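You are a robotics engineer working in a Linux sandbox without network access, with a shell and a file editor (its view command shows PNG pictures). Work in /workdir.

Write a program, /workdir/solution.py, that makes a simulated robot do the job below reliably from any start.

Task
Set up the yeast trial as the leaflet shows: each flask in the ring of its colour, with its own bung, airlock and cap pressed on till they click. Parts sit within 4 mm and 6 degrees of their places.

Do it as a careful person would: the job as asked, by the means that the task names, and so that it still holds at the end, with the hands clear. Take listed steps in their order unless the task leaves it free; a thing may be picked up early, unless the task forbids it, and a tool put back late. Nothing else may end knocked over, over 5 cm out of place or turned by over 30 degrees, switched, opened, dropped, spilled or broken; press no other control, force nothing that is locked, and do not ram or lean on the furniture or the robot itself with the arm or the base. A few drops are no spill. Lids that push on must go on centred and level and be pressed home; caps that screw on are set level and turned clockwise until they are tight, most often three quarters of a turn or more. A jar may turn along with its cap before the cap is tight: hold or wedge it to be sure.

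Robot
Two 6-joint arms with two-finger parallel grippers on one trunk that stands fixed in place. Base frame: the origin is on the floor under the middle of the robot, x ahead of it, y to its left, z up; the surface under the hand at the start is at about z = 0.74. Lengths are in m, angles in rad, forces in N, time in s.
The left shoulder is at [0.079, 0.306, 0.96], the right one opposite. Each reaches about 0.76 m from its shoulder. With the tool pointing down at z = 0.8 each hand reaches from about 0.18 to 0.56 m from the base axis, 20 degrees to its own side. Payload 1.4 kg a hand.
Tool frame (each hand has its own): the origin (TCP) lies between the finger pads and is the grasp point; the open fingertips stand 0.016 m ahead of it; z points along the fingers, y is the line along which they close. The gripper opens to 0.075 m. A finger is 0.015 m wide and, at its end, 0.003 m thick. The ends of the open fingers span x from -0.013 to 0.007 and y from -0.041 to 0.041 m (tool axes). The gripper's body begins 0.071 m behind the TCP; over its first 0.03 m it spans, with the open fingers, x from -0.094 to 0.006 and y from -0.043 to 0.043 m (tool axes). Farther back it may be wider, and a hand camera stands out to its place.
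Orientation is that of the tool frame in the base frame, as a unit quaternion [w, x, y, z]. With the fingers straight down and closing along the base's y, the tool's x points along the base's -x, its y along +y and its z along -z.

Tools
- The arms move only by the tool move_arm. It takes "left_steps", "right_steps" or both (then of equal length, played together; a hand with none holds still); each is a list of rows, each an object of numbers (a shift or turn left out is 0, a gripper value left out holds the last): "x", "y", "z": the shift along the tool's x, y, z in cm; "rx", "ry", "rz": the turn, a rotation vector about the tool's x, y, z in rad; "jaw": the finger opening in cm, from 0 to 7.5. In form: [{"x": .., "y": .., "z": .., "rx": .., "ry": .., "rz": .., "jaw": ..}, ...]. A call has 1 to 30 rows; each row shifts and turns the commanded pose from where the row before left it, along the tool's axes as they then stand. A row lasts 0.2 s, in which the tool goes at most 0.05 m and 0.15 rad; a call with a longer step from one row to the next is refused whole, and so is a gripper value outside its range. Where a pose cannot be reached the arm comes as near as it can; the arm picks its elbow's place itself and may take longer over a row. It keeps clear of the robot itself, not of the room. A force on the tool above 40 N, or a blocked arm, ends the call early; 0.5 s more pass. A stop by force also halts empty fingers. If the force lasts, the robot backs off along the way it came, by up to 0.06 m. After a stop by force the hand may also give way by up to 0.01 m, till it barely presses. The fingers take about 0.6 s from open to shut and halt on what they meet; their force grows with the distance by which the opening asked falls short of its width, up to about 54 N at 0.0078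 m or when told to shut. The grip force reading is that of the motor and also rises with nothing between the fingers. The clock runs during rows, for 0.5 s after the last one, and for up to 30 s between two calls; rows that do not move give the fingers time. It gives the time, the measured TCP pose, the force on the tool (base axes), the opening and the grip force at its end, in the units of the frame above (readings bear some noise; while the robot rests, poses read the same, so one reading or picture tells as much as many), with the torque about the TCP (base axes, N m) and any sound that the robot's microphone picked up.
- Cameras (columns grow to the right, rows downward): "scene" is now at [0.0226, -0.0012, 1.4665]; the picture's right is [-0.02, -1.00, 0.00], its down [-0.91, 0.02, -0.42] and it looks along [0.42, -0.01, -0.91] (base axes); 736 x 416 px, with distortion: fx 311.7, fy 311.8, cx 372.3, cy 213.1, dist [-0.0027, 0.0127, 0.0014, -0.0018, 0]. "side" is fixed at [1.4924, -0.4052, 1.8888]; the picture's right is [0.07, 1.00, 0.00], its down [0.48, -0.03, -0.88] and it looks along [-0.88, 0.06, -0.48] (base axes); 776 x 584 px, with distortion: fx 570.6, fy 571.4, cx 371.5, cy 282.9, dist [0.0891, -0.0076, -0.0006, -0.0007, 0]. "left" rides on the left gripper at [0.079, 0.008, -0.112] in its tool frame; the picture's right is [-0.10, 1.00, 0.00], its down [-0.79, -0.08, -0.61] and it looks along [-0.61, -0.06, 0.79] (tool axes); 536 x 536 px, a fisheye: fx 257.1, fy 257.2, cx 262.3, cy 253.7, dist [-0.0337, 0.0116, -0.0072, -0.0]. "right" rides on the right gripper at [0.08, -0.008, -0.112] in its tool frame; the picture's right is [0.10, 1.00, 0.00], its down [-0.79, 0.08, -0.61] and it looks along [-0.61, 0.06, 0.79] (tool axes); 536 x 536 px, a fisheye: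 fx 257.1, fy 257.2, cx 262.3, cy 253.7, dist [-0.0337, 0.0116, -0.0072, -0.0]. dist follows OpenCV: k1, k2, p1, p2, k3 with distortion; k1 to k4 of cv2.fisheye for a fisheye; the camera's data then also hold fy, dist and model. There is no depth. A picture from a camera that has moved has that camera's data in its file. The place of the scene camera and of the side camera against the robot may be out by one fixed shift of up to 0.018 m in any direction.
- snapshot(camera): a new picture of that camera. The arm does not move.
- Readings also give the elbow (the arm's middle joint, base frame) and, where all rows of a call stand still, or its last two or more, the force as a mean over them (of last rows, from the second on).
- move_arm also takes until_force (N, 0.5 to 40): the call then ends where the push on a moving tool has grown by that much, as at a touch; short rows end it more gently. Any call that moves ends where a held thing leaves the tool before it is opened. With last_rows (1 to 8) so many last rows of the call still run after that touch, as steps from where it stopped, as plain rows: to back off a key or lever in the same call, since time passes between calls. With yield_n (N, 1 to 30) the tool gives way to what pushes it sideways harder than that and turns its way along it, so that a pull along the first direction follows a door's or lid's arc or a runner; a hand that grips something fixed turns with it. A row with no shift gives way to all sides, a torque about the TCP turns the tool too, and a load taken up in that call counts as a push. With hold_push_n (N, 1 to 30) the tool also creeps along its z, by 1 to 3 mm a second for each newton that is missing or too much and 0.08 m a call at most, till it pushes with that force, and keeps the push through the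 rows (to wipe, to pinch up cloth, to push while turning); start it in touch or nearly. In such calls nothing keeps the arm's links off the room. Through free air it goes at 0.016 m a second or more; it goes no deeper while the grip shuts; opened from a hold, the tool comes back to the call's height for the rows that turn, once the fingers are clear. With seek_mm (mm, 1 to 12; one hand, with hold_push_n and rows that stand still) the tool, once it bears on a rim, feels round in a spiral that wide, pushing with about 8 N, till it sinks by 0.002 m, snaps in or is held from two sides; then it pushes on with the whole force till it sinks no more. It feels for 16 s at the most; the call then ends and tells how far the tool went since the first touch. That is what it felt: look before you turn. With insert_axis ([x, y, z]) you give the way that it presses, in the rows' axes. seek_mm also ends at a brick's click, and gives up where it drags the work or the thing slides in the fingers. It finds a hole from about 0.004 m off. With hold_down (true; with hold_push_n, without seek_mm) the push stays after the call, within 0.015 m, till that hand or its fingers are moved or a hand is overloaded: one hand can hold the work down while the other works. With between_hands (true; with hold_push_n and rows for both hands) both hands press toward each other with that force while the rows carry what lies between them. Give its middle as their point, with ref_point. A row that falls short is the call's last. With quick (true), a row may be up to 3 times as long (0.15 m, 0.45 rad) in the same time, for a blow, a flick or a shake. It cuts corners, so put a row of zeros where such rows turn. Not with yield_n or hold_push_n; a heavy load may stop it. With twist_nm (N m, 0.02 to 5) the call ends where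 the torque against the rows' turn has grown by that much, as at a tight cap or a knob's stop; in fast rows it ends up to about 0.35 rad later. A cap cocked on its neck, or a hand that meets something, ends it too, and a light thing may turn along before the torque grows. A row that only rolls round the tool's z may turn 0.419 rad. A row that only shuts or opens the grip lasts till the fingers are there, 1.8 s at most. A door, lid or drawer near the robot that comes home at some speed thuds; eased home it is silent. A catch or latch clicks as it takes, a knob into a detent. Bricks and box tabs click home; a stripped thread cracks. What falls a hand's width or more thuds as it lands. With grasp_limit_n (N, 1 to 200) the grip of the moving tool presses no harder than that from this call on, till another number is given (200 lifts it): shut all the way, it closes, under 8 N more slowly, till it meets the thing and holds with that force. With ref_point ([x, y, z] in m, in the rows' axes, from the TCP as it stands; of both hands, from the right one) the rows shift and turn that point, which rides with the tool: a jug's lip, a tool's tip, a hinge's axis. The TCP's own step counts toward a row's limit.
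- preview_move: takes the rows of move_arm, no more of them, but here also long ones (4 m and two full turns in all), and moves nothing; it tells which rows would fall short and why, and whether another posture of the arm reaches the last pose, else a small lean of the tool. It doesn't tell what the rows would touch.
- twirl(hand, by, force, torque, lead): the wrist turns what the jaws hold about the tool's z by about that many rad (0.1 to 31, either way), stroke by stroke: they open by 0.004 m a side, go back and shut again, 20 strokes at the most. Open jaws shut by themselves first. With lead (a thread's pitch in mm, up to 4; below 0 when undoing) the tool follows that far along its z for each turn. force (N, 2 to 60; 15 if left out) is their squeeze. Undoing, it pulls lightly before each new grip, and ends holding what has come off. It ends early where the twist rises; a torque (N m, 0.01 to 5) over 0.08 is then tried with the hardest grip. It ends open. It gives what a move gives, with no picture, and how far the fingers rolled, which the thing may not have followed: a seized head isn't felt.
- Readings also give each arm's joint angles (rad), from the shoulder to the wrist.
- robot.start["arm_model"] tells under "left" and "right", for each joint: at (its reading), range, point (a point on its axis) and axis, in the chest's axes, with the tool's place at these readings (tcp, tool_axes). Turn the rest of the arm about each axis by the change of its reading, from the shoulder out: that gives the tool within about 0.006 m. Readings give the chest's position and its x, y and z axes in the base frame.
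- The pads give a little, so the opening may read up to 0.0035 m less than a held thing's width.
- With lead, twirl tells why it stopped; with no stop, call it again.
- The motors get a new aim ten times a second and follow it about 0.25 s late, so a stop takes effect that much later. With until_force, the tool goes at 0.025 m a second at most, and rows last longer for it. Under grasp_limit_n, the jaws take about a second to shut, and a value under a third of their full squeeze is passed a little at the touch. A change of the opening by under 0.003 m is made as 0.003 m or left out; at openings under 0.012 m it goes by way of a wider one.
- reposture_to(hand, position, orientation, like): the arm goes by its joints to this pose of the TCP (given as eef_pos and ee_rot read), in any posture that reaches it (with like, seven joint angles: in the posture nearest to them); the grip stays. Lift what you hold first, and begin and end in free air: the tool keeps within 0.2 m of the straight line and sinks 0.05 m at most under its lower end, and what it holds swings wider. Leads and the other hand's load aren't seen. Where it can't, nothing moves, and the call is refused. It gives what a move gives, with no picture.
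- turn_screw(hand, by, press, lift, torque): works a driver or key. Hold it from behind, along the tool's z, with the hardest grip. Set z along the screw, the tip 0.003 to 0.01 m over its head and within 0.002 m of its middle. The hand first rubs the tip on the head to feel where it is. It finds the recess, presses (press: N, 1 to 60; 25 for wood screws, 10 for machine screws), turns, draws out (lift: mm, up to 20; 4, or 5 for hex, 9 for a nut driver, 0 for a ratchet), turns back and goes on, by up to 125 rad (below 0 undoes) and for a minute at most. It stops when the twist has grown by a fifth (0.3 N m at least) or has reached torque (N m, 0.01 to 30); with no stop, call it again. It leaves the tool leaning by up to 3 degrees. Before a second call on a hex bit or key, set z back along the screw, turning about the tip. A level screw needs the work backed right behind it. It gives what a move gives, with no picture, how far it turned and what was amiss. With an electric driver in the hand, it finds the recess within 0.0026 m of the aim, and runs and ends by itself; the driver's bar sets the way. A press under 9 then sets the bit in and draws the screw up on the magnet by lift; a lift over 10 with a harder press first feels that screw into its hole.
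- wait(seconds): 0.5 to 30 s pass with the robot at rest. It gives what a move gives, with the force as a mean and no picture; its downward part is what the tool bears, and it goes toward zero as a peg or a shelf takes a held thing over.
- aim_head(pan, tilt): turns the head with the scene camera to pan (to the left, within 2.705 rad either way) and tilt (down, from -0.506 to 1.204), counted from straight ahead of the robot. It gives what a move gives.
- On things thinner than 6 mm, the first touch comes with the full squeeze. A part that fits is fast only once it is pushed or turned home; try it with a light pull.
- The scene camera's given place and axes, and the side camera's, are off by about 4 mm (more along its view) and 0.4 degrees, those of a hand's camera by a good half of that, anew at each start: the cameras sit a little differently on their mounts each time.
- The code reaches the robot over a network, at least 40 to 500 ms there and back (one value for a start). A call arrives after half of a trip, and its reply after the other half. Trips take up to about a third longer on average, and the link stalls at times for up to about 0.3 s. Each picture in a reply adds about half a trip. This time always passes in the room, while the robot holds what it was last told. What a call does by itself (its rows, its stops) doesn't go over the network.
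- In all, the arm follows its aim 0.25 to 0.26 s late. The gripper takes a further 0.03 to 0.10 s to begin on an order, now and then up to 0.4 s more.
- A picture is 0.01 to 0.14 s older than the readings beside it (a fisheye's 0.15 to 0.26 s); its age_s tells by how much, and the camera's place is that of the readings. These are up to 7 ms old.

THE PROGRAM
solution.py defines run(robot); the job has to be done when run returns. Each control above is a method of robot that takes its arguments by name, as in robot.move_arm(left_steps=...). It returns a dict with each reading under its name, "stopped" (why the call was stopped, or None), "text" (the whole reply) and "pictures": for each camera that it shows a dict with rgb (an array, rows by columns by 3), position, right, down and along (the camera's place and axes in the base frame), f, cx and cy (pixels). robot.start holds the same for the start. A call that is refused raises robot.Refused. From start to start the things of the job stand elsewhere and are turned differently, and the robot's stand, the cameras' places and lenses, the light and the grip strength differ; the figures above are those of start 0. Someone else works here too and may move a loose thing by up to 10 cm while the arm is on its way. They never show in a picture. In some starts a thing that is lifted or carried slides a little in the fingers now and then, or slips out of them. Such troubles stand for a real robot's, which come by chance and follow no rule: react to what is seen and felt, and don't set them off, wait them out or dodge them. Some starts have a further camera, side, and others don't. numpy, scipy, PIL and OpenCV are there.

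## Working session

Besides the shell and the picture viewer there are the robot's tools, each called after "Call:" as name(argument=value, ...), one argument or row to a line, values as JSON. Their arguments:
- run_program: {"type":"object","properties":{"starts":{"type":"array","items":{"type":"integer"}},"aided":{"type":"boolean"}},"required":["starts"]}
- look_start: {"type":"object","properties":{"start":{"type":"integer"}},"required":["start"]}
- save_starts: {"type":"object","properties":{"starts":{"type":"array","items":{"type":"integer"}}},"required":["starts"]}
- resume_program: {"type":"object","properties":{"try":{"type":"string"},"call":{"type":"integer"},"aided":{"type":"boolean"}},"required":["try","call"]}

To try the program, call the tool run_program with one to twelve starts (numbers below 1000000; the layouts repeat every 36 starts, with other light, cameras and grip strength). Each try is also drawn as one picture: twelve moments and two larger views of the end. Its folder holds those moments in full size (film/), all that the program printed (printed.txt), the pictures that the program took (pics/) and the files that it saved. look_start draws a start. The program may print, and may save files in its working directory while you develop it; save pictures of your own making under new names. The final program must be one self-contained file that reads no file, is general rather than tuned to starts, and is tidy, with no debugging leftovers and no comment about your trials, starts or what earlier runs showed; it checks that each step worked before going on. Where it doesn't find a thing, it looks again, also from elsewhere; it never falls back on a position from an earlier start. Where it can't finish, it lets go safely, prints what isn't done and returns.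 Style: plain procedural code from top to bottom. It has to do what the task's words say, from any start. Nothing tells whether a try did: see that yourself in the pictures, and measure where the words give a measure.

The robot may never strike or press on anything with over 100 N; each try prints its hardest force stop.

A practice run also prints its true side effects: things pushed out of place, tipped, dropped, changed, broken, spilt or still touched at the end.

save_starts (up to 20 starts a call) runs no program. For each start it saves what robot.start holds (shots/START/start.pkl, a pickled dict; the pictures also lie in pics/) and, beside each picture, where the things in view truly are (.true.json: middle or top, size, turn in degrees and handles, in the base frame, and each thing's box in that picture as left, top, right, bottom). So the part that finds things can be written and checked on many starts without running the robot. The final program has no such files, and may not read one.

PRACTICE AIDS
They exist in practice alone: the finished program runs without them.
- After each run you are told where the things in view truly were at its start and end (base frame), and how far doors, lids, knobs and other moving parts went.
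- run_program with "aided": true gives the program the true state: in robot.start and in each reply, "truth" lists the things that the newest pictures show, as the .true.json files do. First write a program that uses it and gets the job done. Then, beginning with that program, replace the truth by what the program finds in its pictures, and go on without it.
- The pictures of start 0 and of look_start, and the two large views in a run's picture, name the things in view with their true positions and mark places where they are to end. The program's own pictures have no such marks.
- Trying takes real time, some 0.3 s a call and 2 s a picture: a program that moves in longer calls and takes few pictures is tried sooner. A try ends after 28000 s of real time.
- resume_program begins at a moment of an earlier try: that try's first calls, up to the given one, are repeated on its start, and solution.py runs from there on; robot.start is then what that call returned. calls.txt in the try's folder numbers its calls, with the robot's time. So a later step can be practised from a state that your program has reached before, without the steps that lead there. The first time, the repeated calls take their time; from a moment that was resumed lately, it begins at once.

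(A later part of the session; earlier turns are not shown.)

```bash
cd /workdir && ls && wc -l src/*.py && cat build.sh && cat src/a_head.py src/b_kin.py
```

```text
__pycache__
am.py
ba0.py
ba1.py
build.sh
cam.py
crops.py
dev.py
ed.py
errm.py
errm2.py
grip.py
kin.py
lst.py
main.py
montage.py
off.py
pics
pnp0.py
prof.pkl
runs
sheet.py
shots
solution.py
src
start0
t1.py
t2.py
t3.py
t4.py
view
vis0.py
   78 src/a_head.py
  124 src/b_kin.py
  178 src/c_filter.py
  225 src/d_pic.py
  224 src/e_move.py
  285 src/f_find.py
  134 src/g_plan.py
 1248 total
#!/bin/bash
cd /workdir; cat src/[a-z]_*.py > main.py; python - <<'PY'
s=open('/workdir/main.py').read().rstrip('\n')+'\n'; open('/workdir/main.py','w').write(s)
PY
"""Sets up the yeast trial: flasks into their rings, then bungs, airlocks and caps.

The hand cameras fit the outlines of the parts. One Kalman filter holds the parts' poses
and the errors of both arms, so every picture also calibrates the arm that took it.
"""
import itertools

import cv2
import numpy as np
from scipy.sparse.csgraph import dijkstra
from scipy.spatial.transform import Rotation

HANDS = {"left": 1.0, "right": -1.0}
OTHER = {"left": "right", "right": "left"}
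COLOURS = ("red", "yellow", "blue")
ORDER = ("flask", "bung", "airlock", "cap")
UP = np.array([0.0, 0.0, 1.0])
MM = 0.001
DEG = np.pi / 180

# Heights of the furniture, in the frame that the filter ties to the rings.
TABLE, BOARD, BOARD_RIM, PLATE, RING_LEVEL, RACK, SOCKET_TOP = 0.740, 0.749, 0.753, 0.753, 0.755, 0.756, 0.779
RING_PITCH, SOCKET_PITCH = 0.0912, 0.08
BOARD_HALF, LEAFLET_HALF, LEAFLET_LEAN = np.array([0.16, 0.135]), 0.21, 28 * DEG
AREA, CELL, FINE_CELL = (0.15, 0.9, -0.66, 0.72), 0.003, 0.002

# Coloured surface of each part as (radius, height) about its middle; of a flask, its neck band.
PROFILE = {kind: np.array(points) * MM for kind, points in {
    "ring": [(42.8, -1.5), (42.8, 10.6), (37.7, 10.6), (37.7, -2)],
    "flask": [(17.5, 29.2), (17.5, 51)],
    "bung": [(0, -16), (11.5, -16), (13.5, 0.6), (16.7, 0.6), (16.7, 14.6), (0, 14.6)],
    "airlock": [(0, -42.6), (2.5, -42.6), (4, -40), (4, -18.8), (8.5, -18.8), (8.5, -15.7),
                (15.6, -5.6), (15.6, 42.5), (0, 42.5)],
    "cap": [(0, -8.3), (18.9, -8.3), (18.9, 7.7), (0, 7.7)],
}.items()}
SOLID = dict(PROFILE, flask=np.array([(0, -60), (36, -60), (36, -50), (18, 25), (19, 60), (0, 60)]) * MM,
             socket=np.array([(0, -25), (15, -25), (15, 0), (0, 0)]) * MM)
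# Stacked cylinders (radius, bottom, top) that enclose each part.
BULK = {kind: np.array(rows) * MM for kind, rows in {
    "ring": [(43, -3, 14)],
    "flask": [(36, -60, -35), (32, -35, -15), (27, -15, 5), (22, 5, 25), (19, 25, 60)],
    "bung": [(13.5, -16, 0), (16.7, 0, 16)],
    "airlock": [(4, -43, -19), (11, -19, -11), (15.8, -11, 43)],
    "cap": [(19, -8, 8)],
}.items()}

# Height of each part's middle over that of the part under it once it is home, and how deep it goes in.
SEAT = dict(flask=0.058, bung=0.0594, airlock=0.0334, cap=0.0375)
DEPTH = dict(flask=0.014, bung=0.017, airlock=0.024, cap=0.013)
# Gripping: the width taken, the heights on the part down to which the fingers may reach, and the pads' middle.
WIDTH = dict(flask=0.037, bung=0.0334, airlock=0.0312, cap=0.0378)
GRIP_FEET = dict(flask=[0.029], bung=[0.003], airlock=[0.004, 0.018], cap=[-0.0058, -0.002])
PINCH = np.array([-0.002, 0.0, 0.008])
SIDE_ROOM = (0.018, 0.008)
BACK_OFF, LIFT, DETOUR = 0.05, 0.055, 1.5
# How parts may be found: kind, height of the middle, and whether they stand (1), lie (0) or are upside down (-1).
STANCES = {"high": [("flask", BOARD + 0.06, 1), ("airlock", SOCKET_TOP + 0.019, 1)],
           "low": [("cap", BOARD + 0.005, 1), ("bung", BOARD + 0.013, 1), ("bung", BOARD + 0.013, -1), ("bung", BOARD + 0.011, 0)]}

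JOINT_LOW = np.array([-2.5, -1.5, 0.42, -1.53, 0.25, -2.05])
JOINT_HIGH = np.array([2.5, 2.05, 3.0, 1.53, 2.89, 2.05])
WRIST_TO_TCP = np.array([0.044, 0.0, 0.1663])
LEVEL_TOOL = np.array([[0.0, 0.0, 1.0], [0.0, 1.0, 0.0], [-1.0, 0.0, 0.0]])
WRIST_SAG = 0.65 * DEG
SHOULDER_BACKLASH = 0.12 * DEG
JOINT_DRAG = np.array([0.12, 0.3, 0.28, 0.17, 0.25, 0.22]) * DEG
REST = dict.fromkeys(HANDS, np.array([-0.8, -0.15, 1.95, 1.2, 1.57, 0.0]))

# Filter state of one arm: joint offsets, joint play, base shift, tool shift, tool turn.
ARM_SIGMA = np.r_[np.array([0.8, 0.6, 0.8, 2.5, 2.0, 2.5]) * DEG, np.array([0.08, 0.07, 0.1, 0.2, 0.15, 0.15]) * DEG,
                  np.full(3, 9 * MM), np.full(3, 3 * MM), np.full(3, 0.25 * DEG)]
ARM_SLOT = {"left": 0, "right": len(ARM_SIGMA)}


class Trouble(Exception):
    """A step did not work."""


# ---------------------------------------------------------------- geometry

def unit(v):
    return v / (np.linalg.norm(v, axis=-1, keepdims=True) + 1e-12)


def spin(axis, angle):
    """Rotation matrices about the x (0), y (1) or z (2) axis."""
    angle = np.asarray(angle, float)
    i, j = (axis + 1) % 3, (axis + 2) % 3
    matrix = np.zeros(angle.shape + (3, 3))
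    matrix[..., axis, axis] = 1
    matrix[..., i, i] = matrix[..., j, j] = np.cos(angle)
    matrix[..., j, i] = np.sin(angle)
    matrix[..., i, j] = -np.sin(angle)
    return matrix


def turn(vector):
    return Rotation.from_rotvec(vector).as_matrix()


def turn_between(start, end):
    """Rotation vector, in base axes, from one orientation to another."""
    return Rotation.from_matrix(end @ np.swapaxes(start, -1, -2)).as_rotvec()


def skew(v):
    return np.array([[0, -v[2], v[1]], [v[2], 0, -v[0]], [-v[1], v[0], 0]])


def frame_of(axis):
    """A frame with z along the axis; for a lying part its y is level."""
    y = unit(np.cross(UP, axis)) if abs(axis[2]) < 0.7 else unit(np.cross(axis, [1.0, 0, 0]))
    return np.c_[np.cross(y, axis), y, axis]


def tool_axes(heading, pitch):
    """Tool orientation with level jaws; pitch 0 points down, 90 degrees points along the heading."""
    return spin(2, heading) @ spin(1, np.pi / 2 - np.asarray(pitch)) @ LEVEL_TOOL


# ---------------------------------------------------------------- arm kinematics

def shoulder(hand):
    return np.array([0.06, 0.3 * HANDS[hand], 0.96])


def chain(hand, q):
    """Nominal tool position and axes, and a point on and the axis of each joint."""
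    side = HANDS[hand]
    base = spin(2, -side * q[..., 0])
    upper = base @ spin(1, q[..., 1])
    fore = upper @ spin(1, q[..., 2] - np.pi / 2)
    link = fore @ spin(1, q[..., 3])
    axes = link @ spin(2, side * (q[..., 4] - np.pi / 2)) @ spin(0, -side * q[..., 5]) @ LEVEL_TOOL
    top = shoulder(hand) + base @ [0.02, 0, 0]
    elbow = top + upper @ [0, 0, 0.264]
    bend = elbow + fore @ [0.245, 0, 0.06]
    wrist = bend + link @ [0.074, 0, 0]
    points = np.stack([shoulder(hand) + 0 * top, top, elbow, bend, wrist, wrist], -2)
    across = base[..., 1]
    hinges = np.stack([-side * base[..., 2], across, across, across, side * link[..., 2], -side * axes[..., 2]], -2)
    return wrist + axes @ WRIST_TO_TCP, axes, points, hinges


def arm_errors(w, hand):
    x = w["x"][ARM_SLOT[hand]:]
    return x[0:6] + x[6:12], x[12:15], x[15:18], turn(x[18:21])


def sag(q):
    return WRIST_SAG * np.sin(q[..., 1:4].sum(-1, keepdims=True)) * np.eye(6)[3]


def true_chain(w, hand, q):
    """As chain(), for joint readings, with the estimated errors of the arm."""
    offsets, base_shift, tool_shift, tool_turn = arm_errors(w, hand)
    p, axes, points, hinges = chain(hand, q + offsets + sag(q))
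    return p + base_shift + axes @ tool_shift, axes @ tool_turn, points + base_shift, hinges


def solve_joints(w, hand, p, axes):
    """Joint readings that truly put the tool there, and their distance from the limits (rad)."""
    side = HANDS[hand]
    offsets, base_shift, tool_shift, tool_turn = arm_errors(w, hand)
    axes = axes @ tool_turn.T
    wrist = p - axes @ (WRIST_TO_TCP + tool_shift) - base_shift - shoulder(hand)
    heading = np.arctan2(wrist[..., 1], wrist[..., 0])
    m = spin(2, -heading) @ axes @ LEVEL_TOOL.T
    dip = np.arctan2(m[..., 0, 0], m[..., 2, 0]) - np.pi / 2
    dip = np.where(dip < -np.pi / 2, dip + 2 * np.pi, dip)
    out = np.hypot(wrist[..., 0], wrist[..., 1]) - 0.02 - 0.074 * np.cos(dip)
    high = wrist[..., 2] + 0.074 * np.sin(dip)
    a, b = 0.264, np.hypot(0.245, 0.06)
    bend = np.arccos(np.clip((out ** 2 + high ** 2 - a * a - b * b) / (2 * a * b), -1, 1))
    lean = np.arctan2(out, high) - np.arctan2(b * np.sin(bend), a + b * np.cos(bend))
    elbow = bend + np.arctan2(0.06, 0.245)
    q = np.stack([-side * heading, lean, elbow, dip - lean - elbow + np.pi / 2,
                  np.pi / 2 + side * np.arcsin(np.clip(m[..., 1, 0], -1, 1)),
                  side * np.arctan2(m[..., 1, 2], m[..., 1, 1])], -1) - offsets
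    q = q - sag(q)
    return q, np.minimum(q - JOINT_LOW, JOINT_HIGH - q).min(-1)


def take_reading(w, reply):
    """Notes a reply's joint angles (refined by the finer TCP reading) and openings."""
    w["reply"] = reply
    for hand in HANDS:
        q = np.array(reply[hand + "_joint angles"])[[0, 1, 3, 4, 5, 6]]
        p, _, points, hinges = chain(hand, q)
        lever = np.cross(hinges, p - points).T
        q = q + lever.T @ np.linalg.solve(lever @ lever.T + 0.01 * np.eye(3), reply[hand + "_eef_pos"] - p)
        moved = q[0] - w["read"].get(hand, q)[0]
        w["lash"][hand] = np.clip(w["lash"].get(hand, 0) - moved, -SHOULDER_BACKLASH, SHOULDER_BACKLASH)
        w["read"][hand] = q
        w["q"][hand] = q + w["lash"][hand] * np.eye(6)[0]
        w["gap"][hand] = reply[hand + "_opening"]


def tool_pose(w, hand):
    return true_chain(w, hand, w["q"][hand])[:2]
```

```bash
cd /workdir && cat src/c_filter.py src/d_pic.py
```

```text
# ---------------------------------------------------------------- the filter

def new_world(robot):
    count = 2 * len(ARM_SIGMA) + 6 * len(PROFILE) * len(COLOURS)
    w = dict(robot=robot, x=np.zeros(count), cov=np.zeros((count, count)), things={}, read={}, lash={}, q={},
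             gap={}, aim={}, drag={}, seen_at={}, mount={}, boards=[], sockets=[], rack=[], blocks=[], rng=np.random.default_rng(0))
    for n, (kind, colour) in enumerate(itertools.product(PROFILE, COLOURS)):
        w["things"][kind, colour] = dict(kind=kind, colour=colour, slot=2 * len(ARM_SIGMA) + 6 * n,
                                         known=False, hand=None, placed=False)
    take_reading(w, robot.start)
    for hand in HANDS:
        picture = robot.start["pictures"][hand]
        p, axes = chain(hand, w["q"][hand])[:2]
        camera = Rotation.from_matrix(np.c_[picture["right"], picture["down"], picture["along"]]).as_matrix()
        w["mount"][hand] = (picture["position"] - p) @ axes, axes.T @ camera
        w["aim"][hand], w["drag"][hand] = w["read"][hand], np.zeros(6)
        reset_block(w, ARM_SLOT[hand], np.diag(ARM_SIGMA ** 2))
    return w


def reset_block(w, slot, cov):
    block = slice(slot, slot + len(cov))
    w["cov"][block] = 0
    w["cov"][:, block] = 0
    w["cov"][block, block] = cov


def spread(axis, shift, tilt):
    """Covariance of a part's middle and axis."""
    cov = np.zeros((6, 6))
    cov[:3, :3] = np.diag(np.ones(3) * shift) ** 2
    cov[3:, 3:] = tilt ** 2 * (np.eye(3) - np.outer(axis, axis))
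    return cov


def set_thing(w, thing, p, axis, shift, tilt):
    """Starts a part's estimate anew; that of a held part is in the tool frame."""
    w["x"][thing["slot"]:thing["slot"] + 6] = np.r_[p, axis]
    reset_block(w, thing["slot"], spread(axis, shift, tilt))
    thing["known"] = True


def loosen(w, thing, shift, tilt):
    block = slice(thing["slot"], thing["slot"] + 6)
    w["cov"][block, block] += spread(stored_pose(w, thing)[1], shift, tilt)


def stored_pose(w, thing):
    x = w["x"][thing["slot"]:thing["slot"] + 6]
    return x[:3].copy(), unit(x[3:])


def pose_of(w, thing, q=None):
    """Middle and axis of a part in the base frame."""
    p, axis = stored_pose(w, thing)
    if not thing["hand"]:
        return p, axis
    tool, axes = true_chain(w, thing["hand"], (q or w["q"])[thing["hand"]])[:2]
    return tool + axes @ p, axes @ axis


def known_things(w):
    return [thing for thing in w["things"].values() if thing["known"]]


def arm_twist(w, hand, q):
    """How the hand turns and shifts (about the origin) with the filter's state."""
    p, axes, points, hinges = true_chain(w, hand, q)
    joints = np.r_[hinges.T, np.cross(points, hinges).T]
    zero = np.zeros((3, 3))
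    block = np.c_[joints, joints, np.r_[zero, np.eye(3)], np.r_[zero, axes], np.r_[axes, skew(p) @ axes]]
    twist = np.zeros((6, len(w["x"])))
    twist[:, ARM_SLOT[hand]:ARM_SLOT[hand] + len(ARM_SIGMA)] = block
    return twist


def pose_twist(p, axis):
    """How a part turns and shifts (about the origin) with its middle and axis."""
    return np.block([[np.zeros((3, 3)), skew(axis)], [np.eye(3), skew(p) @ skew(axis)]])


def relative_twist(w, view, thing):
    """How a part moves against a view's camera with the filter's state."""
    twist = -arm_twist(w, view["hand"], view["q"][view["hand"]])
    own = pose_twist(*pose_of(w, thing, view["q"]))
    if thing["hand"]:
        q = view["q"][thing["hand"]]
        twist += arm_twist(w, thing["hand"], q)
        own = own @ np.kron(np.eye(2), true_chain(w, thing["hand"], q)[1])
    twist[:, thing["slot"]:thing["slot"] + 6] = own
    return twist


def renew_play(w, q):
    """The joints' play changes as far as the arms have moved since the last picture."""
    for hand in HANDS:
        moved = np.abs(q[hand] - w["seen_at"].get(hand, q[hand]))
        keep = np.exp(-(moved + 0.3 * moved.max()) / 0.15)
        block = slice(ARM_SLOT[hand] + 6, ARM_SLOT[hand] + 12)
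        w["x"][block] *= keep
        w["cov"][block] *= keep[:, None]
        w["cov"][:, block] *= keep
        w["cov"][block, block] += np.diag((1 - keep ** 2) * ARM_SIGMA[6:12] ** 2)
        w["seen_at"][hand] = q[hand]


def posterior(cov, information):
    merged = np.linalg.solve(np.eye(len(cov)) + cov @ information, cov)
    return (merged + merged.T) / 2


def constrain(w, rows, miss, sigma):
    """A plain Kalman update."""
    gain = w["cov"] @ rows.T @ np.linalg.inv(rows @ w["cov"] @ rows.T + np.diag(np.ones(len(rows)) * sigma) ** 2)
    w["x"] += gain @ miss
    w["cov"] -= gain @ rows @ w["cov"]
    w["cov"] = (w["cov"] + w["cov"].T) / 2


def state_rows(w, thing):
    return np.eye(len(w["x"]))[thing["slot"]:thing["slot"] + 6]


def edge_terms(edges, shift, reach):
    """Normal equations of one outline, robustly weighted, with a common bias of its edges left free."""
    rows = np.c_[edges["rows"], np.ones(len(edges["rows"]))][edges["found"]]
    offsets = edges["offset"][edges["found"]]
    miss = offsets - rows[:, :6] @ shift
    weight = min(1.0, 16 / len(rows)) / 0.4 ** 2 / (1 + (miss / (0.3 * reach)) ** 2)
    h, b = (rows.T * weight) @ rows, (rows.T * weight) @ offsets
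    gain = h[:6, 6] / (h[6, 6] + 1 / 0.25 ** 2)
    return h[:6, :6] - np.outer(gain, h[6, :6]), b[:6] - gain * b[6]


def agreement(edges):
    """Share of an outline's visible points that lie on an edge of its colour."""
    return np.mean(edges["found"] & (np.abs(edges["offset"]) < 1.2))


def observe(w, view):
    """Updates the filter from one picture; returns (visible points, agreement) by part."""
    renew_play(w, view["q"])
    prior = w["x"].copy()
    set_camera(w, view)
    reaches = {}
    for thing in known_things(w):
        line = pose_of(w, thing, view["q"])[0] - view["eye"]
        distance = np.linalg.norm(line)
        if distance < (0.6 if thing["kind"] == "ring" else 0.48) and line @ view["axes"][:, 2] > 0.35 * distance:
            twist = relative_twist(w, view, thing)
            ends = view["eye"] + line + np.outer([-0.03, 0.03], pose_of(w, thing, view["q"])[1])
            doubt = max(np.trace(m @ w["cov"] @ m.T) for m in [skew(line / distance) @ np.c_[-skew(end), np.eye(3)] @ twist for end in ends])
            reaches[thing["kind"], thing["colour"]] = np.clip(2.5 * np.sqrt(doubt) * view["picture"]["f"] / distance, 2, 14)
    fits, information = {}, np.zeros_like(w["cov"])
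    rounds = 3 + int(np.log(max(reaches.values(), default=2) / 2) / np.log(1.6))
    for n in range(rounds):
        scene = scene_of(w, view)
        terms = []
        for key, first in reaches.items():
            reach = max(2, round(first / 1.6 ** n))
            edges = find_edges(view, scene[key], scene.values(), reach)
            fits[key] = (len(edges["offset"]), agreement(edges)) if edges else (0, 0.0)
            if edges and edges["found"].sum() >= 6 and (fits[key][1] if n == rounds - 1 else edges["found"].mean()) > 0.35:
                terms.append((edges, relative_twist(w, view, w["things"][key]), reach))
        step = np.zeros_like(prior)
        for _ in range(3):
            information, pull = np.zeros_like(w["cov"]), np.zeros_like(prior)
            for edges, twist, reach in terms:
                h, b = edge_terms(edges, twist @ step, reach)
                information += twist.T @ h @ twist
                pull += twist.T @ b
            step = prior - w["x"] + posterior(w["cov"], information) @ (pull + information @ (w["x"] - prior))
        w["x"] += step
        set_camera(w, view)
    w["cov"] = posterior(w["cov"], information)
    return fits


# ---------------------------------------------------------------- pictures

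def project(picture, points):
    """Pixels of points given in the fisheye camera's axes."""
    radius = np.hypot(points[..., 0], points[..., 1])
    angle = np.arctan2(radius, points[..., 2])
    scale = angle * np.polyval(np.r_[picture["dist"][3::-1], 1], angle ** 2) / np.maximum(radius, 1e-12)
    return points[..., :2] * scale[..., None] * [picture["f"], picture["fy"]] + [picture["cx"], picture["cy"]]


def pixels_of(view, points):
    return project(view["picture"], (points - view["eye"]) @ view["axes"])


def pixel_slopes(view, points):
    """Change of the pixels with the points."""
    here = pixels_of(view, points)
    return np.stack([pixels_of(view, points + step) - here for step in np.eye(3) * 1e-5], -1) / 1e-5


def sample(image, pixels, mode=cv2.INTER_LINEAR):
    pixels = pixels.astype(np.float32)
    if pixels.ndim == 2:
        return sample(image, pixels[None], mode)[0]
    return cv2.remap(image, pixels[..., 0], pixels[..., 1], mode)


def tints(rgb):
    """For each colour, how much each pixel looks like it (0 to 1)."""
    level = np.log(cv2.GaussianBlur(rgb.astype(np.float32), (0, 0), 0.6) + 8)
    a, b = level[..., 0] - level[..., 1], level[..., 1] - level[..., 2]
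    lead = dict(red=a - np.maximum(b, 0), yellow=b - 1.3 * np.maximum(a, 0) - 0.05, blue=-a - b)
    return {colour: np.tanh(np.maximum(value, 0) / 0.7) for colour, value in lead.items()}


def take_view(w, hand):
    picture = w["robot"].snapshot(camera=hand)["pictures"][hand]
    view = dict(hand=hand, picture=picture, tint=tints(picture["rgb"]), q=dict(w["q"]), gap=dict(w["gap"]))
    set_camera(w, view)
    view["robot"] = robot_depth(w, view)
    return view


def set_camera(w, view):
    p, axes = true_chain(w, view["hand"], view["q"][view["hand"]])[:2]
    position, camera = w["mount"][view["hand"]]
    view["eye"], view["axes"] = p + axes @ position, axes @ camera


def scene_of(w, view):
    """Kind, colour, middle and frame of every known part when the view was taken."""
    scene = {("socket", n): ("socket", n, p, np.eye(3)) for n, p in enumerate(w["sockets"])}
    for thing in known_things(w):
        p, axis = pose_of(w, thing, view["q"])
        scene[thing["kind"], thing["colour"]] = (thing["kind"], thing["colour"], p, frame_of(axis))
    return scene


def hand_planes(gap):
    """The fingers and the body of a gripper as sets of half spaces n.p <= d in the tool frame."""
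    fingers = [[(1, 0, 0, 7.5), (0, 0, 1, 17), (0, 0, -1, 72), (-1, 0, 0.95, 27), (0, -side, 0, 0.7 - gap / 2 / MM),
                (0, side, 0.27, gap / 2 / MM + 8.5)] for side in (1, -1)]
    body = [(1, 0, 0, 8), (-1, 0, 0, 96), (0, 1, 0, 56), (0, -1, 0, 56), (0, 0, 1, -61), (0, 0, -1, 115)]
    return np.array(fingers + [body]) * [1, 1, 1, MM]


def robot_depth(w, view):
    """Distance at which the robot itself blocks each pixel; zero outside the lens's circle."""
    picture = view["picture"]
    height, width = picture["rgb"].shape[:2]
    x, y = np.meshgrid((np.arange(0.5, width, 2) - picture["cx"]) / picture["f"],
                       (np.arange(0.5, height, 2) - picture["cy"]) / picture["fy"])
    radius = angle = np.hypot(x, y) + 1e-9
    for _ in range(3):
        angle = radius / np.polyval(np.r_[picture["dist"][3::-1], 1], angle ** 2)
    rays = np.stack([x * np.sin(angle) / radius, y * np.sin(angle) / radius, np.cos(angle)], -1) @ view["axes"].T
    rays = rays.reshape(-1, 3).T.astype(np.float32)
    depth = np.where(radius.ravel() < 0.98, 9.0, 0.0).astype(np.float32)
    for hand in HANDS:
        p, axes = true_chain(w, hand, view["q"][hand])[:2]
        for planes in hand_planes(view["gap"][hand]):
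            normals = (planes[:, :3] @ axes.T).astype(np.float32)
            slope = normals @ rays + np.float32(1e-9)
            crossing = (planes[:, 3] - normals @ (view["eye"] - p)).astype(np.float32)[:, None] / slope
            enter, leave = np.where(slope < 0, crossing, 0).max(0), np.where(slope > 0, crossing, 9).min(0)
            depth = np.where(enter < leave, np.minimum(depth, enter), depth)
    far = OTHER[view["hand"]]
    centres, radii = robot_balls(w, far, view["q"][far][None], view["gap"][far])
    for centre, size in zip(centres[0, HAND_BALLS:] - view["eye"], radii[HAND_BALLS:]):
        along = centre.astype(np.float32) @ rays
        depth = np.where((along > 0) & (centre @ centre - along ** 2 < size ** 2), np.minimum(depth, along - size), depth)
    depth = cv2.resize(depth.reshape(x.shape).astype(np.float32), (width, height), interpolation=cv2.INTER_NEAREST)
    return cv2.erode(depth, np.ones((5, 5)))


def outline(profile, eye, spacing):
    """Points on the border of a turned part's visible surface, with tangents and outward directions."""
    away, facing = np.hypot(eye[0], eye[1]), np.arctan2(eye[1], eye[0])
    lengths = np.linalg.norm(np.diff(profile, axis=0), axis=1)
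    slopes = np.diff(profile, axis=0) / lengths[:, None]
    normals = slopes[:, ::-1] * [1, -1]
    rows = [np.zeros((0, 8))]
    for i, (r, z) in enumerate(profile):
        count = int(np.clip(2 * np.pi * r / spacing, 8, 90)) if r else 0
        angles = (np.arange(count) + 0.5) * 2 * np.pi / max(count, 1)
        below, above = [normals[j, 0] * (away * np.cos(angles) - r) + normals[j, 1] * (eye[2] - z) > 0
                        if 0 <= j < len(normals) else np.zeros(count, bool) for j in (i - 1, i)]
        for j, chosen, sign in ((i - 1, below & ~above, 1), (i, above & ~below, -1)):
            if chosen.any():
                rows.append(np.c_[angles[chosen], np.tile([r, z, 0, 1, 0, *(sign * slopes[j])], (chosen.sum(), 1))])
    for start, end, length, slope, normal in zip(profile, profile[1:], lengths, slopes, normals):
        count = int(min(length / spacing, 24))
        lead = normal[0] * start[0] - normal[1] * (eye[2] - start[1])
        if count and normal[0] > 0.1 and abs(lead) < normal[0] * away:
            points = start + np.outer((np.arange(count) + 0.5) / count, end - start)
            for angle in np.array([1, -1]) * np.arccos(lead / (normal[0] * away)):
                rows.append(np.c_[np.full(count, angle), points, np.tile([slope[0], 0, slope[1], *normal], (count, 1))])
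    angle, r, z, radial, around, axial, out_r, out_z = np.vstack(rows).T
    c, s = np.cos(angle + facing), np.sin(angle + facing)
    return (np.c_[r * c, r * s, z], np.c_[radial * c - around * s, radial * s + around * c, axial],
            np.c_[out_r * c, out_r * s, out_z])


def ray_hits(item, eye, rays):
    """Distance along each ray at which it is inside a part; infinite where it misses."""
    kind, _, p, frame = item
    profile, eye, rays = SOLID[kind], (eye - p) @ frame, rays @ frame
    rising = np.diff(profile[:, 1]) > 0
    low, high = profile[:-1][rising], profile[1:][rising]
    taper = (high[:, 0] - low[:, 0]) / (high[:, 1] - low[:, 1])
    climb = rays[:, 2:] + 1e-12
    t0, t1 = (low[:, 1] - eye[2]) / climb, (high[:, 1] - eye[2]) / climb
    near, far = np.maximum(np.minimum(t0, t1), 0), np.maximum(t0, t1)
    start = low[:, 0] + taper * (eye[2] - low[:, 1])
    level = (rays[:, :2] ** 2).sum(1, keepdims=True)
    drift = rays[:, :2] @ eye[:2, None]
    best = np.clip((start * taper * climb - drift) / np.maximum(level - (taper * climb) ** 2, 1e-9), near, far)
    t = np.stack([near, best, far])
    square = (level * t + 2 * drift) * t + eye[:2] @ eye[:2]
    inside = (square < (start + taper * climb * t) ** 2).any(0) & (square.max(0) > profile[-1, 0] ** 2) & (far > near)
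    return np.where(inside, best, np.inf).min(1)


def find_edges(view, item, scene, reach):
    """For the visible points of a part's outline, the offsets (pixels) of the nearest edges of its colour."""
    kind, colour, p, frame = item
    eye, focal = view["eye"], view["picture"]["f"]
    points, tangents, outward = [v @ frame.T for v in outline(PROFILE[kind], (eye - p) @ frame, 2.5 * np.linalg.norm(eye - p) / focal)]
    points = points + p
    distance = np.linalg.norm(points - eye, axis=1)
    rays = unit(points - eye)
    normals = unit(np.cross(rays, tangents))
    normals *= np.sign((normals * outward).sum(1))[:, None]
    beside = rays + normals * 1.5 / focal
    pixels = pixels_of(view, points)
    if not len(points):
        return None
    visible = sample(view["robot"], pixels, cv2.INTER_NEAREST) > distance + 0.004
    if kind == "flask":
        facing = -(rays * unit(points - p - np.outer((points - p) @ frame[:, 2], frame[:, 2]))).sum(1)
        visible &= np.where(np.abs(tangents @ frame[:, 2]) > 0.5, np.abs(rays @ frame[:, 2]) < 0.75, facing > 0.3)
    else:
        visible &= np.isinf(ray_hits(item, eye, beside))
    for other in scene:
        if other[:2] != item[:2] and np.linalg.norm(np.cross(rays, other[2] - eye), axis=1).min() < 0.072:
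            hit = ray_hits(other, eye, beside)
            visible &= np.isinf(hit) if other[1] == colour and other[0] != "flask" else hit > distance
    if visible.sum() < 6:
        return None
    points, pixels, normals, rays = points[visible], pixels[visible], normals[visible], rays[visible]
    slopes = pixel_slopes(view, points)
    across = unit(np.einsum("nij,nj->ni", slopes, np.cross(normals, rays))[:, ::-1] * [1, -1])
    gradient = np.einsum("ni,nij->nj", across, slopes)
    sign = np.sign((gradient * normals).sum(1))[:, None]
    offset, found = search_edges(view, colour, pixels, across * sign, reach)
    return dict(rows=np.c_[np.cross(points, gradient), gradient] * sign, offset=offset, found=found, pixels=pixels)


def search_edges(view, colour, pixels, across, reach):
    """Looks along each normal for where the colour ends, then for the steepest change there."""
    steps = np.arange(-2 * reach - 8, 2 * reach + 9) / 2
    line = pixels[:, None] + steps[:, None] * across[:, None]
    total = np.cumsum(sample(view["tint"][colour], line), 1)
    inner = np.arange(8, len(steps) - 8)
    drop = (total[:, inner - 1] - total[:, inner - 6] - total[:, inner + 5] + total[:, inner]) / 5
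    rows = np.arange(len(pixels))[:, None]
    best = np.argmax(drop * np.exp(-0.5 * (steps[inner] / reach) ** 2), 1)[:, None]
    window = sample(view["picture"]["rgb"], line, cv2.INTER_CUBIC)[rows, inner[best] + np.arange(-7, 8)].astype(float)
    contrast = window[:, 10:13].mean(1) - window[:, 2:5].mean(1)
    change = np.einsum("nkc,nc->nk", window[:, 2:] - window[:, :-2], unit(contrast))
    peak = np.argmax(change[:, 3:-3], 1)[:, None] + 3
    weight = np.maximum(change[rows, peak + np.arange(-3, 4)] - 0.4 * change[rows, peak], 0)
    fine = peak[:, 0] - 6 + weight @ np.arange(-3, 4) / (weight.sum(1) + 1e-6)
    return steps[inner[best[:, 0]]] + fine / 2, (drop[rows, best][:, 0] > 0.1) & (np.linalg.norm(contrast, axis=1) > 12)


def calibrate_mount(w, hand, views):
    """Corrects the camera's place on the hand by where it sees the open fingertips."""
    lines = [((6, 3.2, 10), (6, 8.7, -10), (0, 1, 0)), ((-12, 1.1, 13), (-25, 1.1, 0), (0, -1, 0)),
             ((3, 0.3, 16), (-8, 0.3, 16), (0, -1, 0)), ((6, 1.0, 14.8), (6, 1.6, 14.8), (0, 0, 1))]
    position, camera = w["mount"][hand]
    local = dict(picture=views[0]["picture"], eye=position, axes=camera)
    steps = np.arange(-11, 11.1, 0.5)
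    rows, offsets = [], []
    for side, (start, end, outward) in itertools.product((1, -1), lines):
        points = (np.linspace(start, end, 8) * MM + [0, views[0]["gap"][hand] / 2, 0]) * [1, side, 1]
        pixels, slope = pixels_of(local, points), pixel_slopes(local, points[4:5])[0]
        across = unit((pixels[-1] - pixels[0])[::-1] * [1, -1])
        across *= np.sign(across @ slope @ (np.array(outward) * [1, side, 1]))
        readings = []
        for view in views:
            level = sample(view["picture"]["rgb"][..., 0].astype(np.float32), pixels[:, None] + steps[:, None] * across)
            rise = np.gradient(level.mean(0))
            weight = np.maximum(rise - rise.max() / 2, 0) * (np.abs(steps - steps[np.argmax(rise)]) < 2.5)
            if rise.max() > 6:
                readings.append(weight @ steps / weight.sum())
        if readings:
            rows.append(across @ slope)
            offsets.append(np.median(readings))
    if len(rows) >= 6:
        rows = np.array(rows)
        shift = np.linalg.solve(rows.T @ rows + np.eye(3) * (0.6 / (2.5 * MM)) ** 2, rows.T @ offsets)
        w["mount"][hand] = position - shift, camera
```

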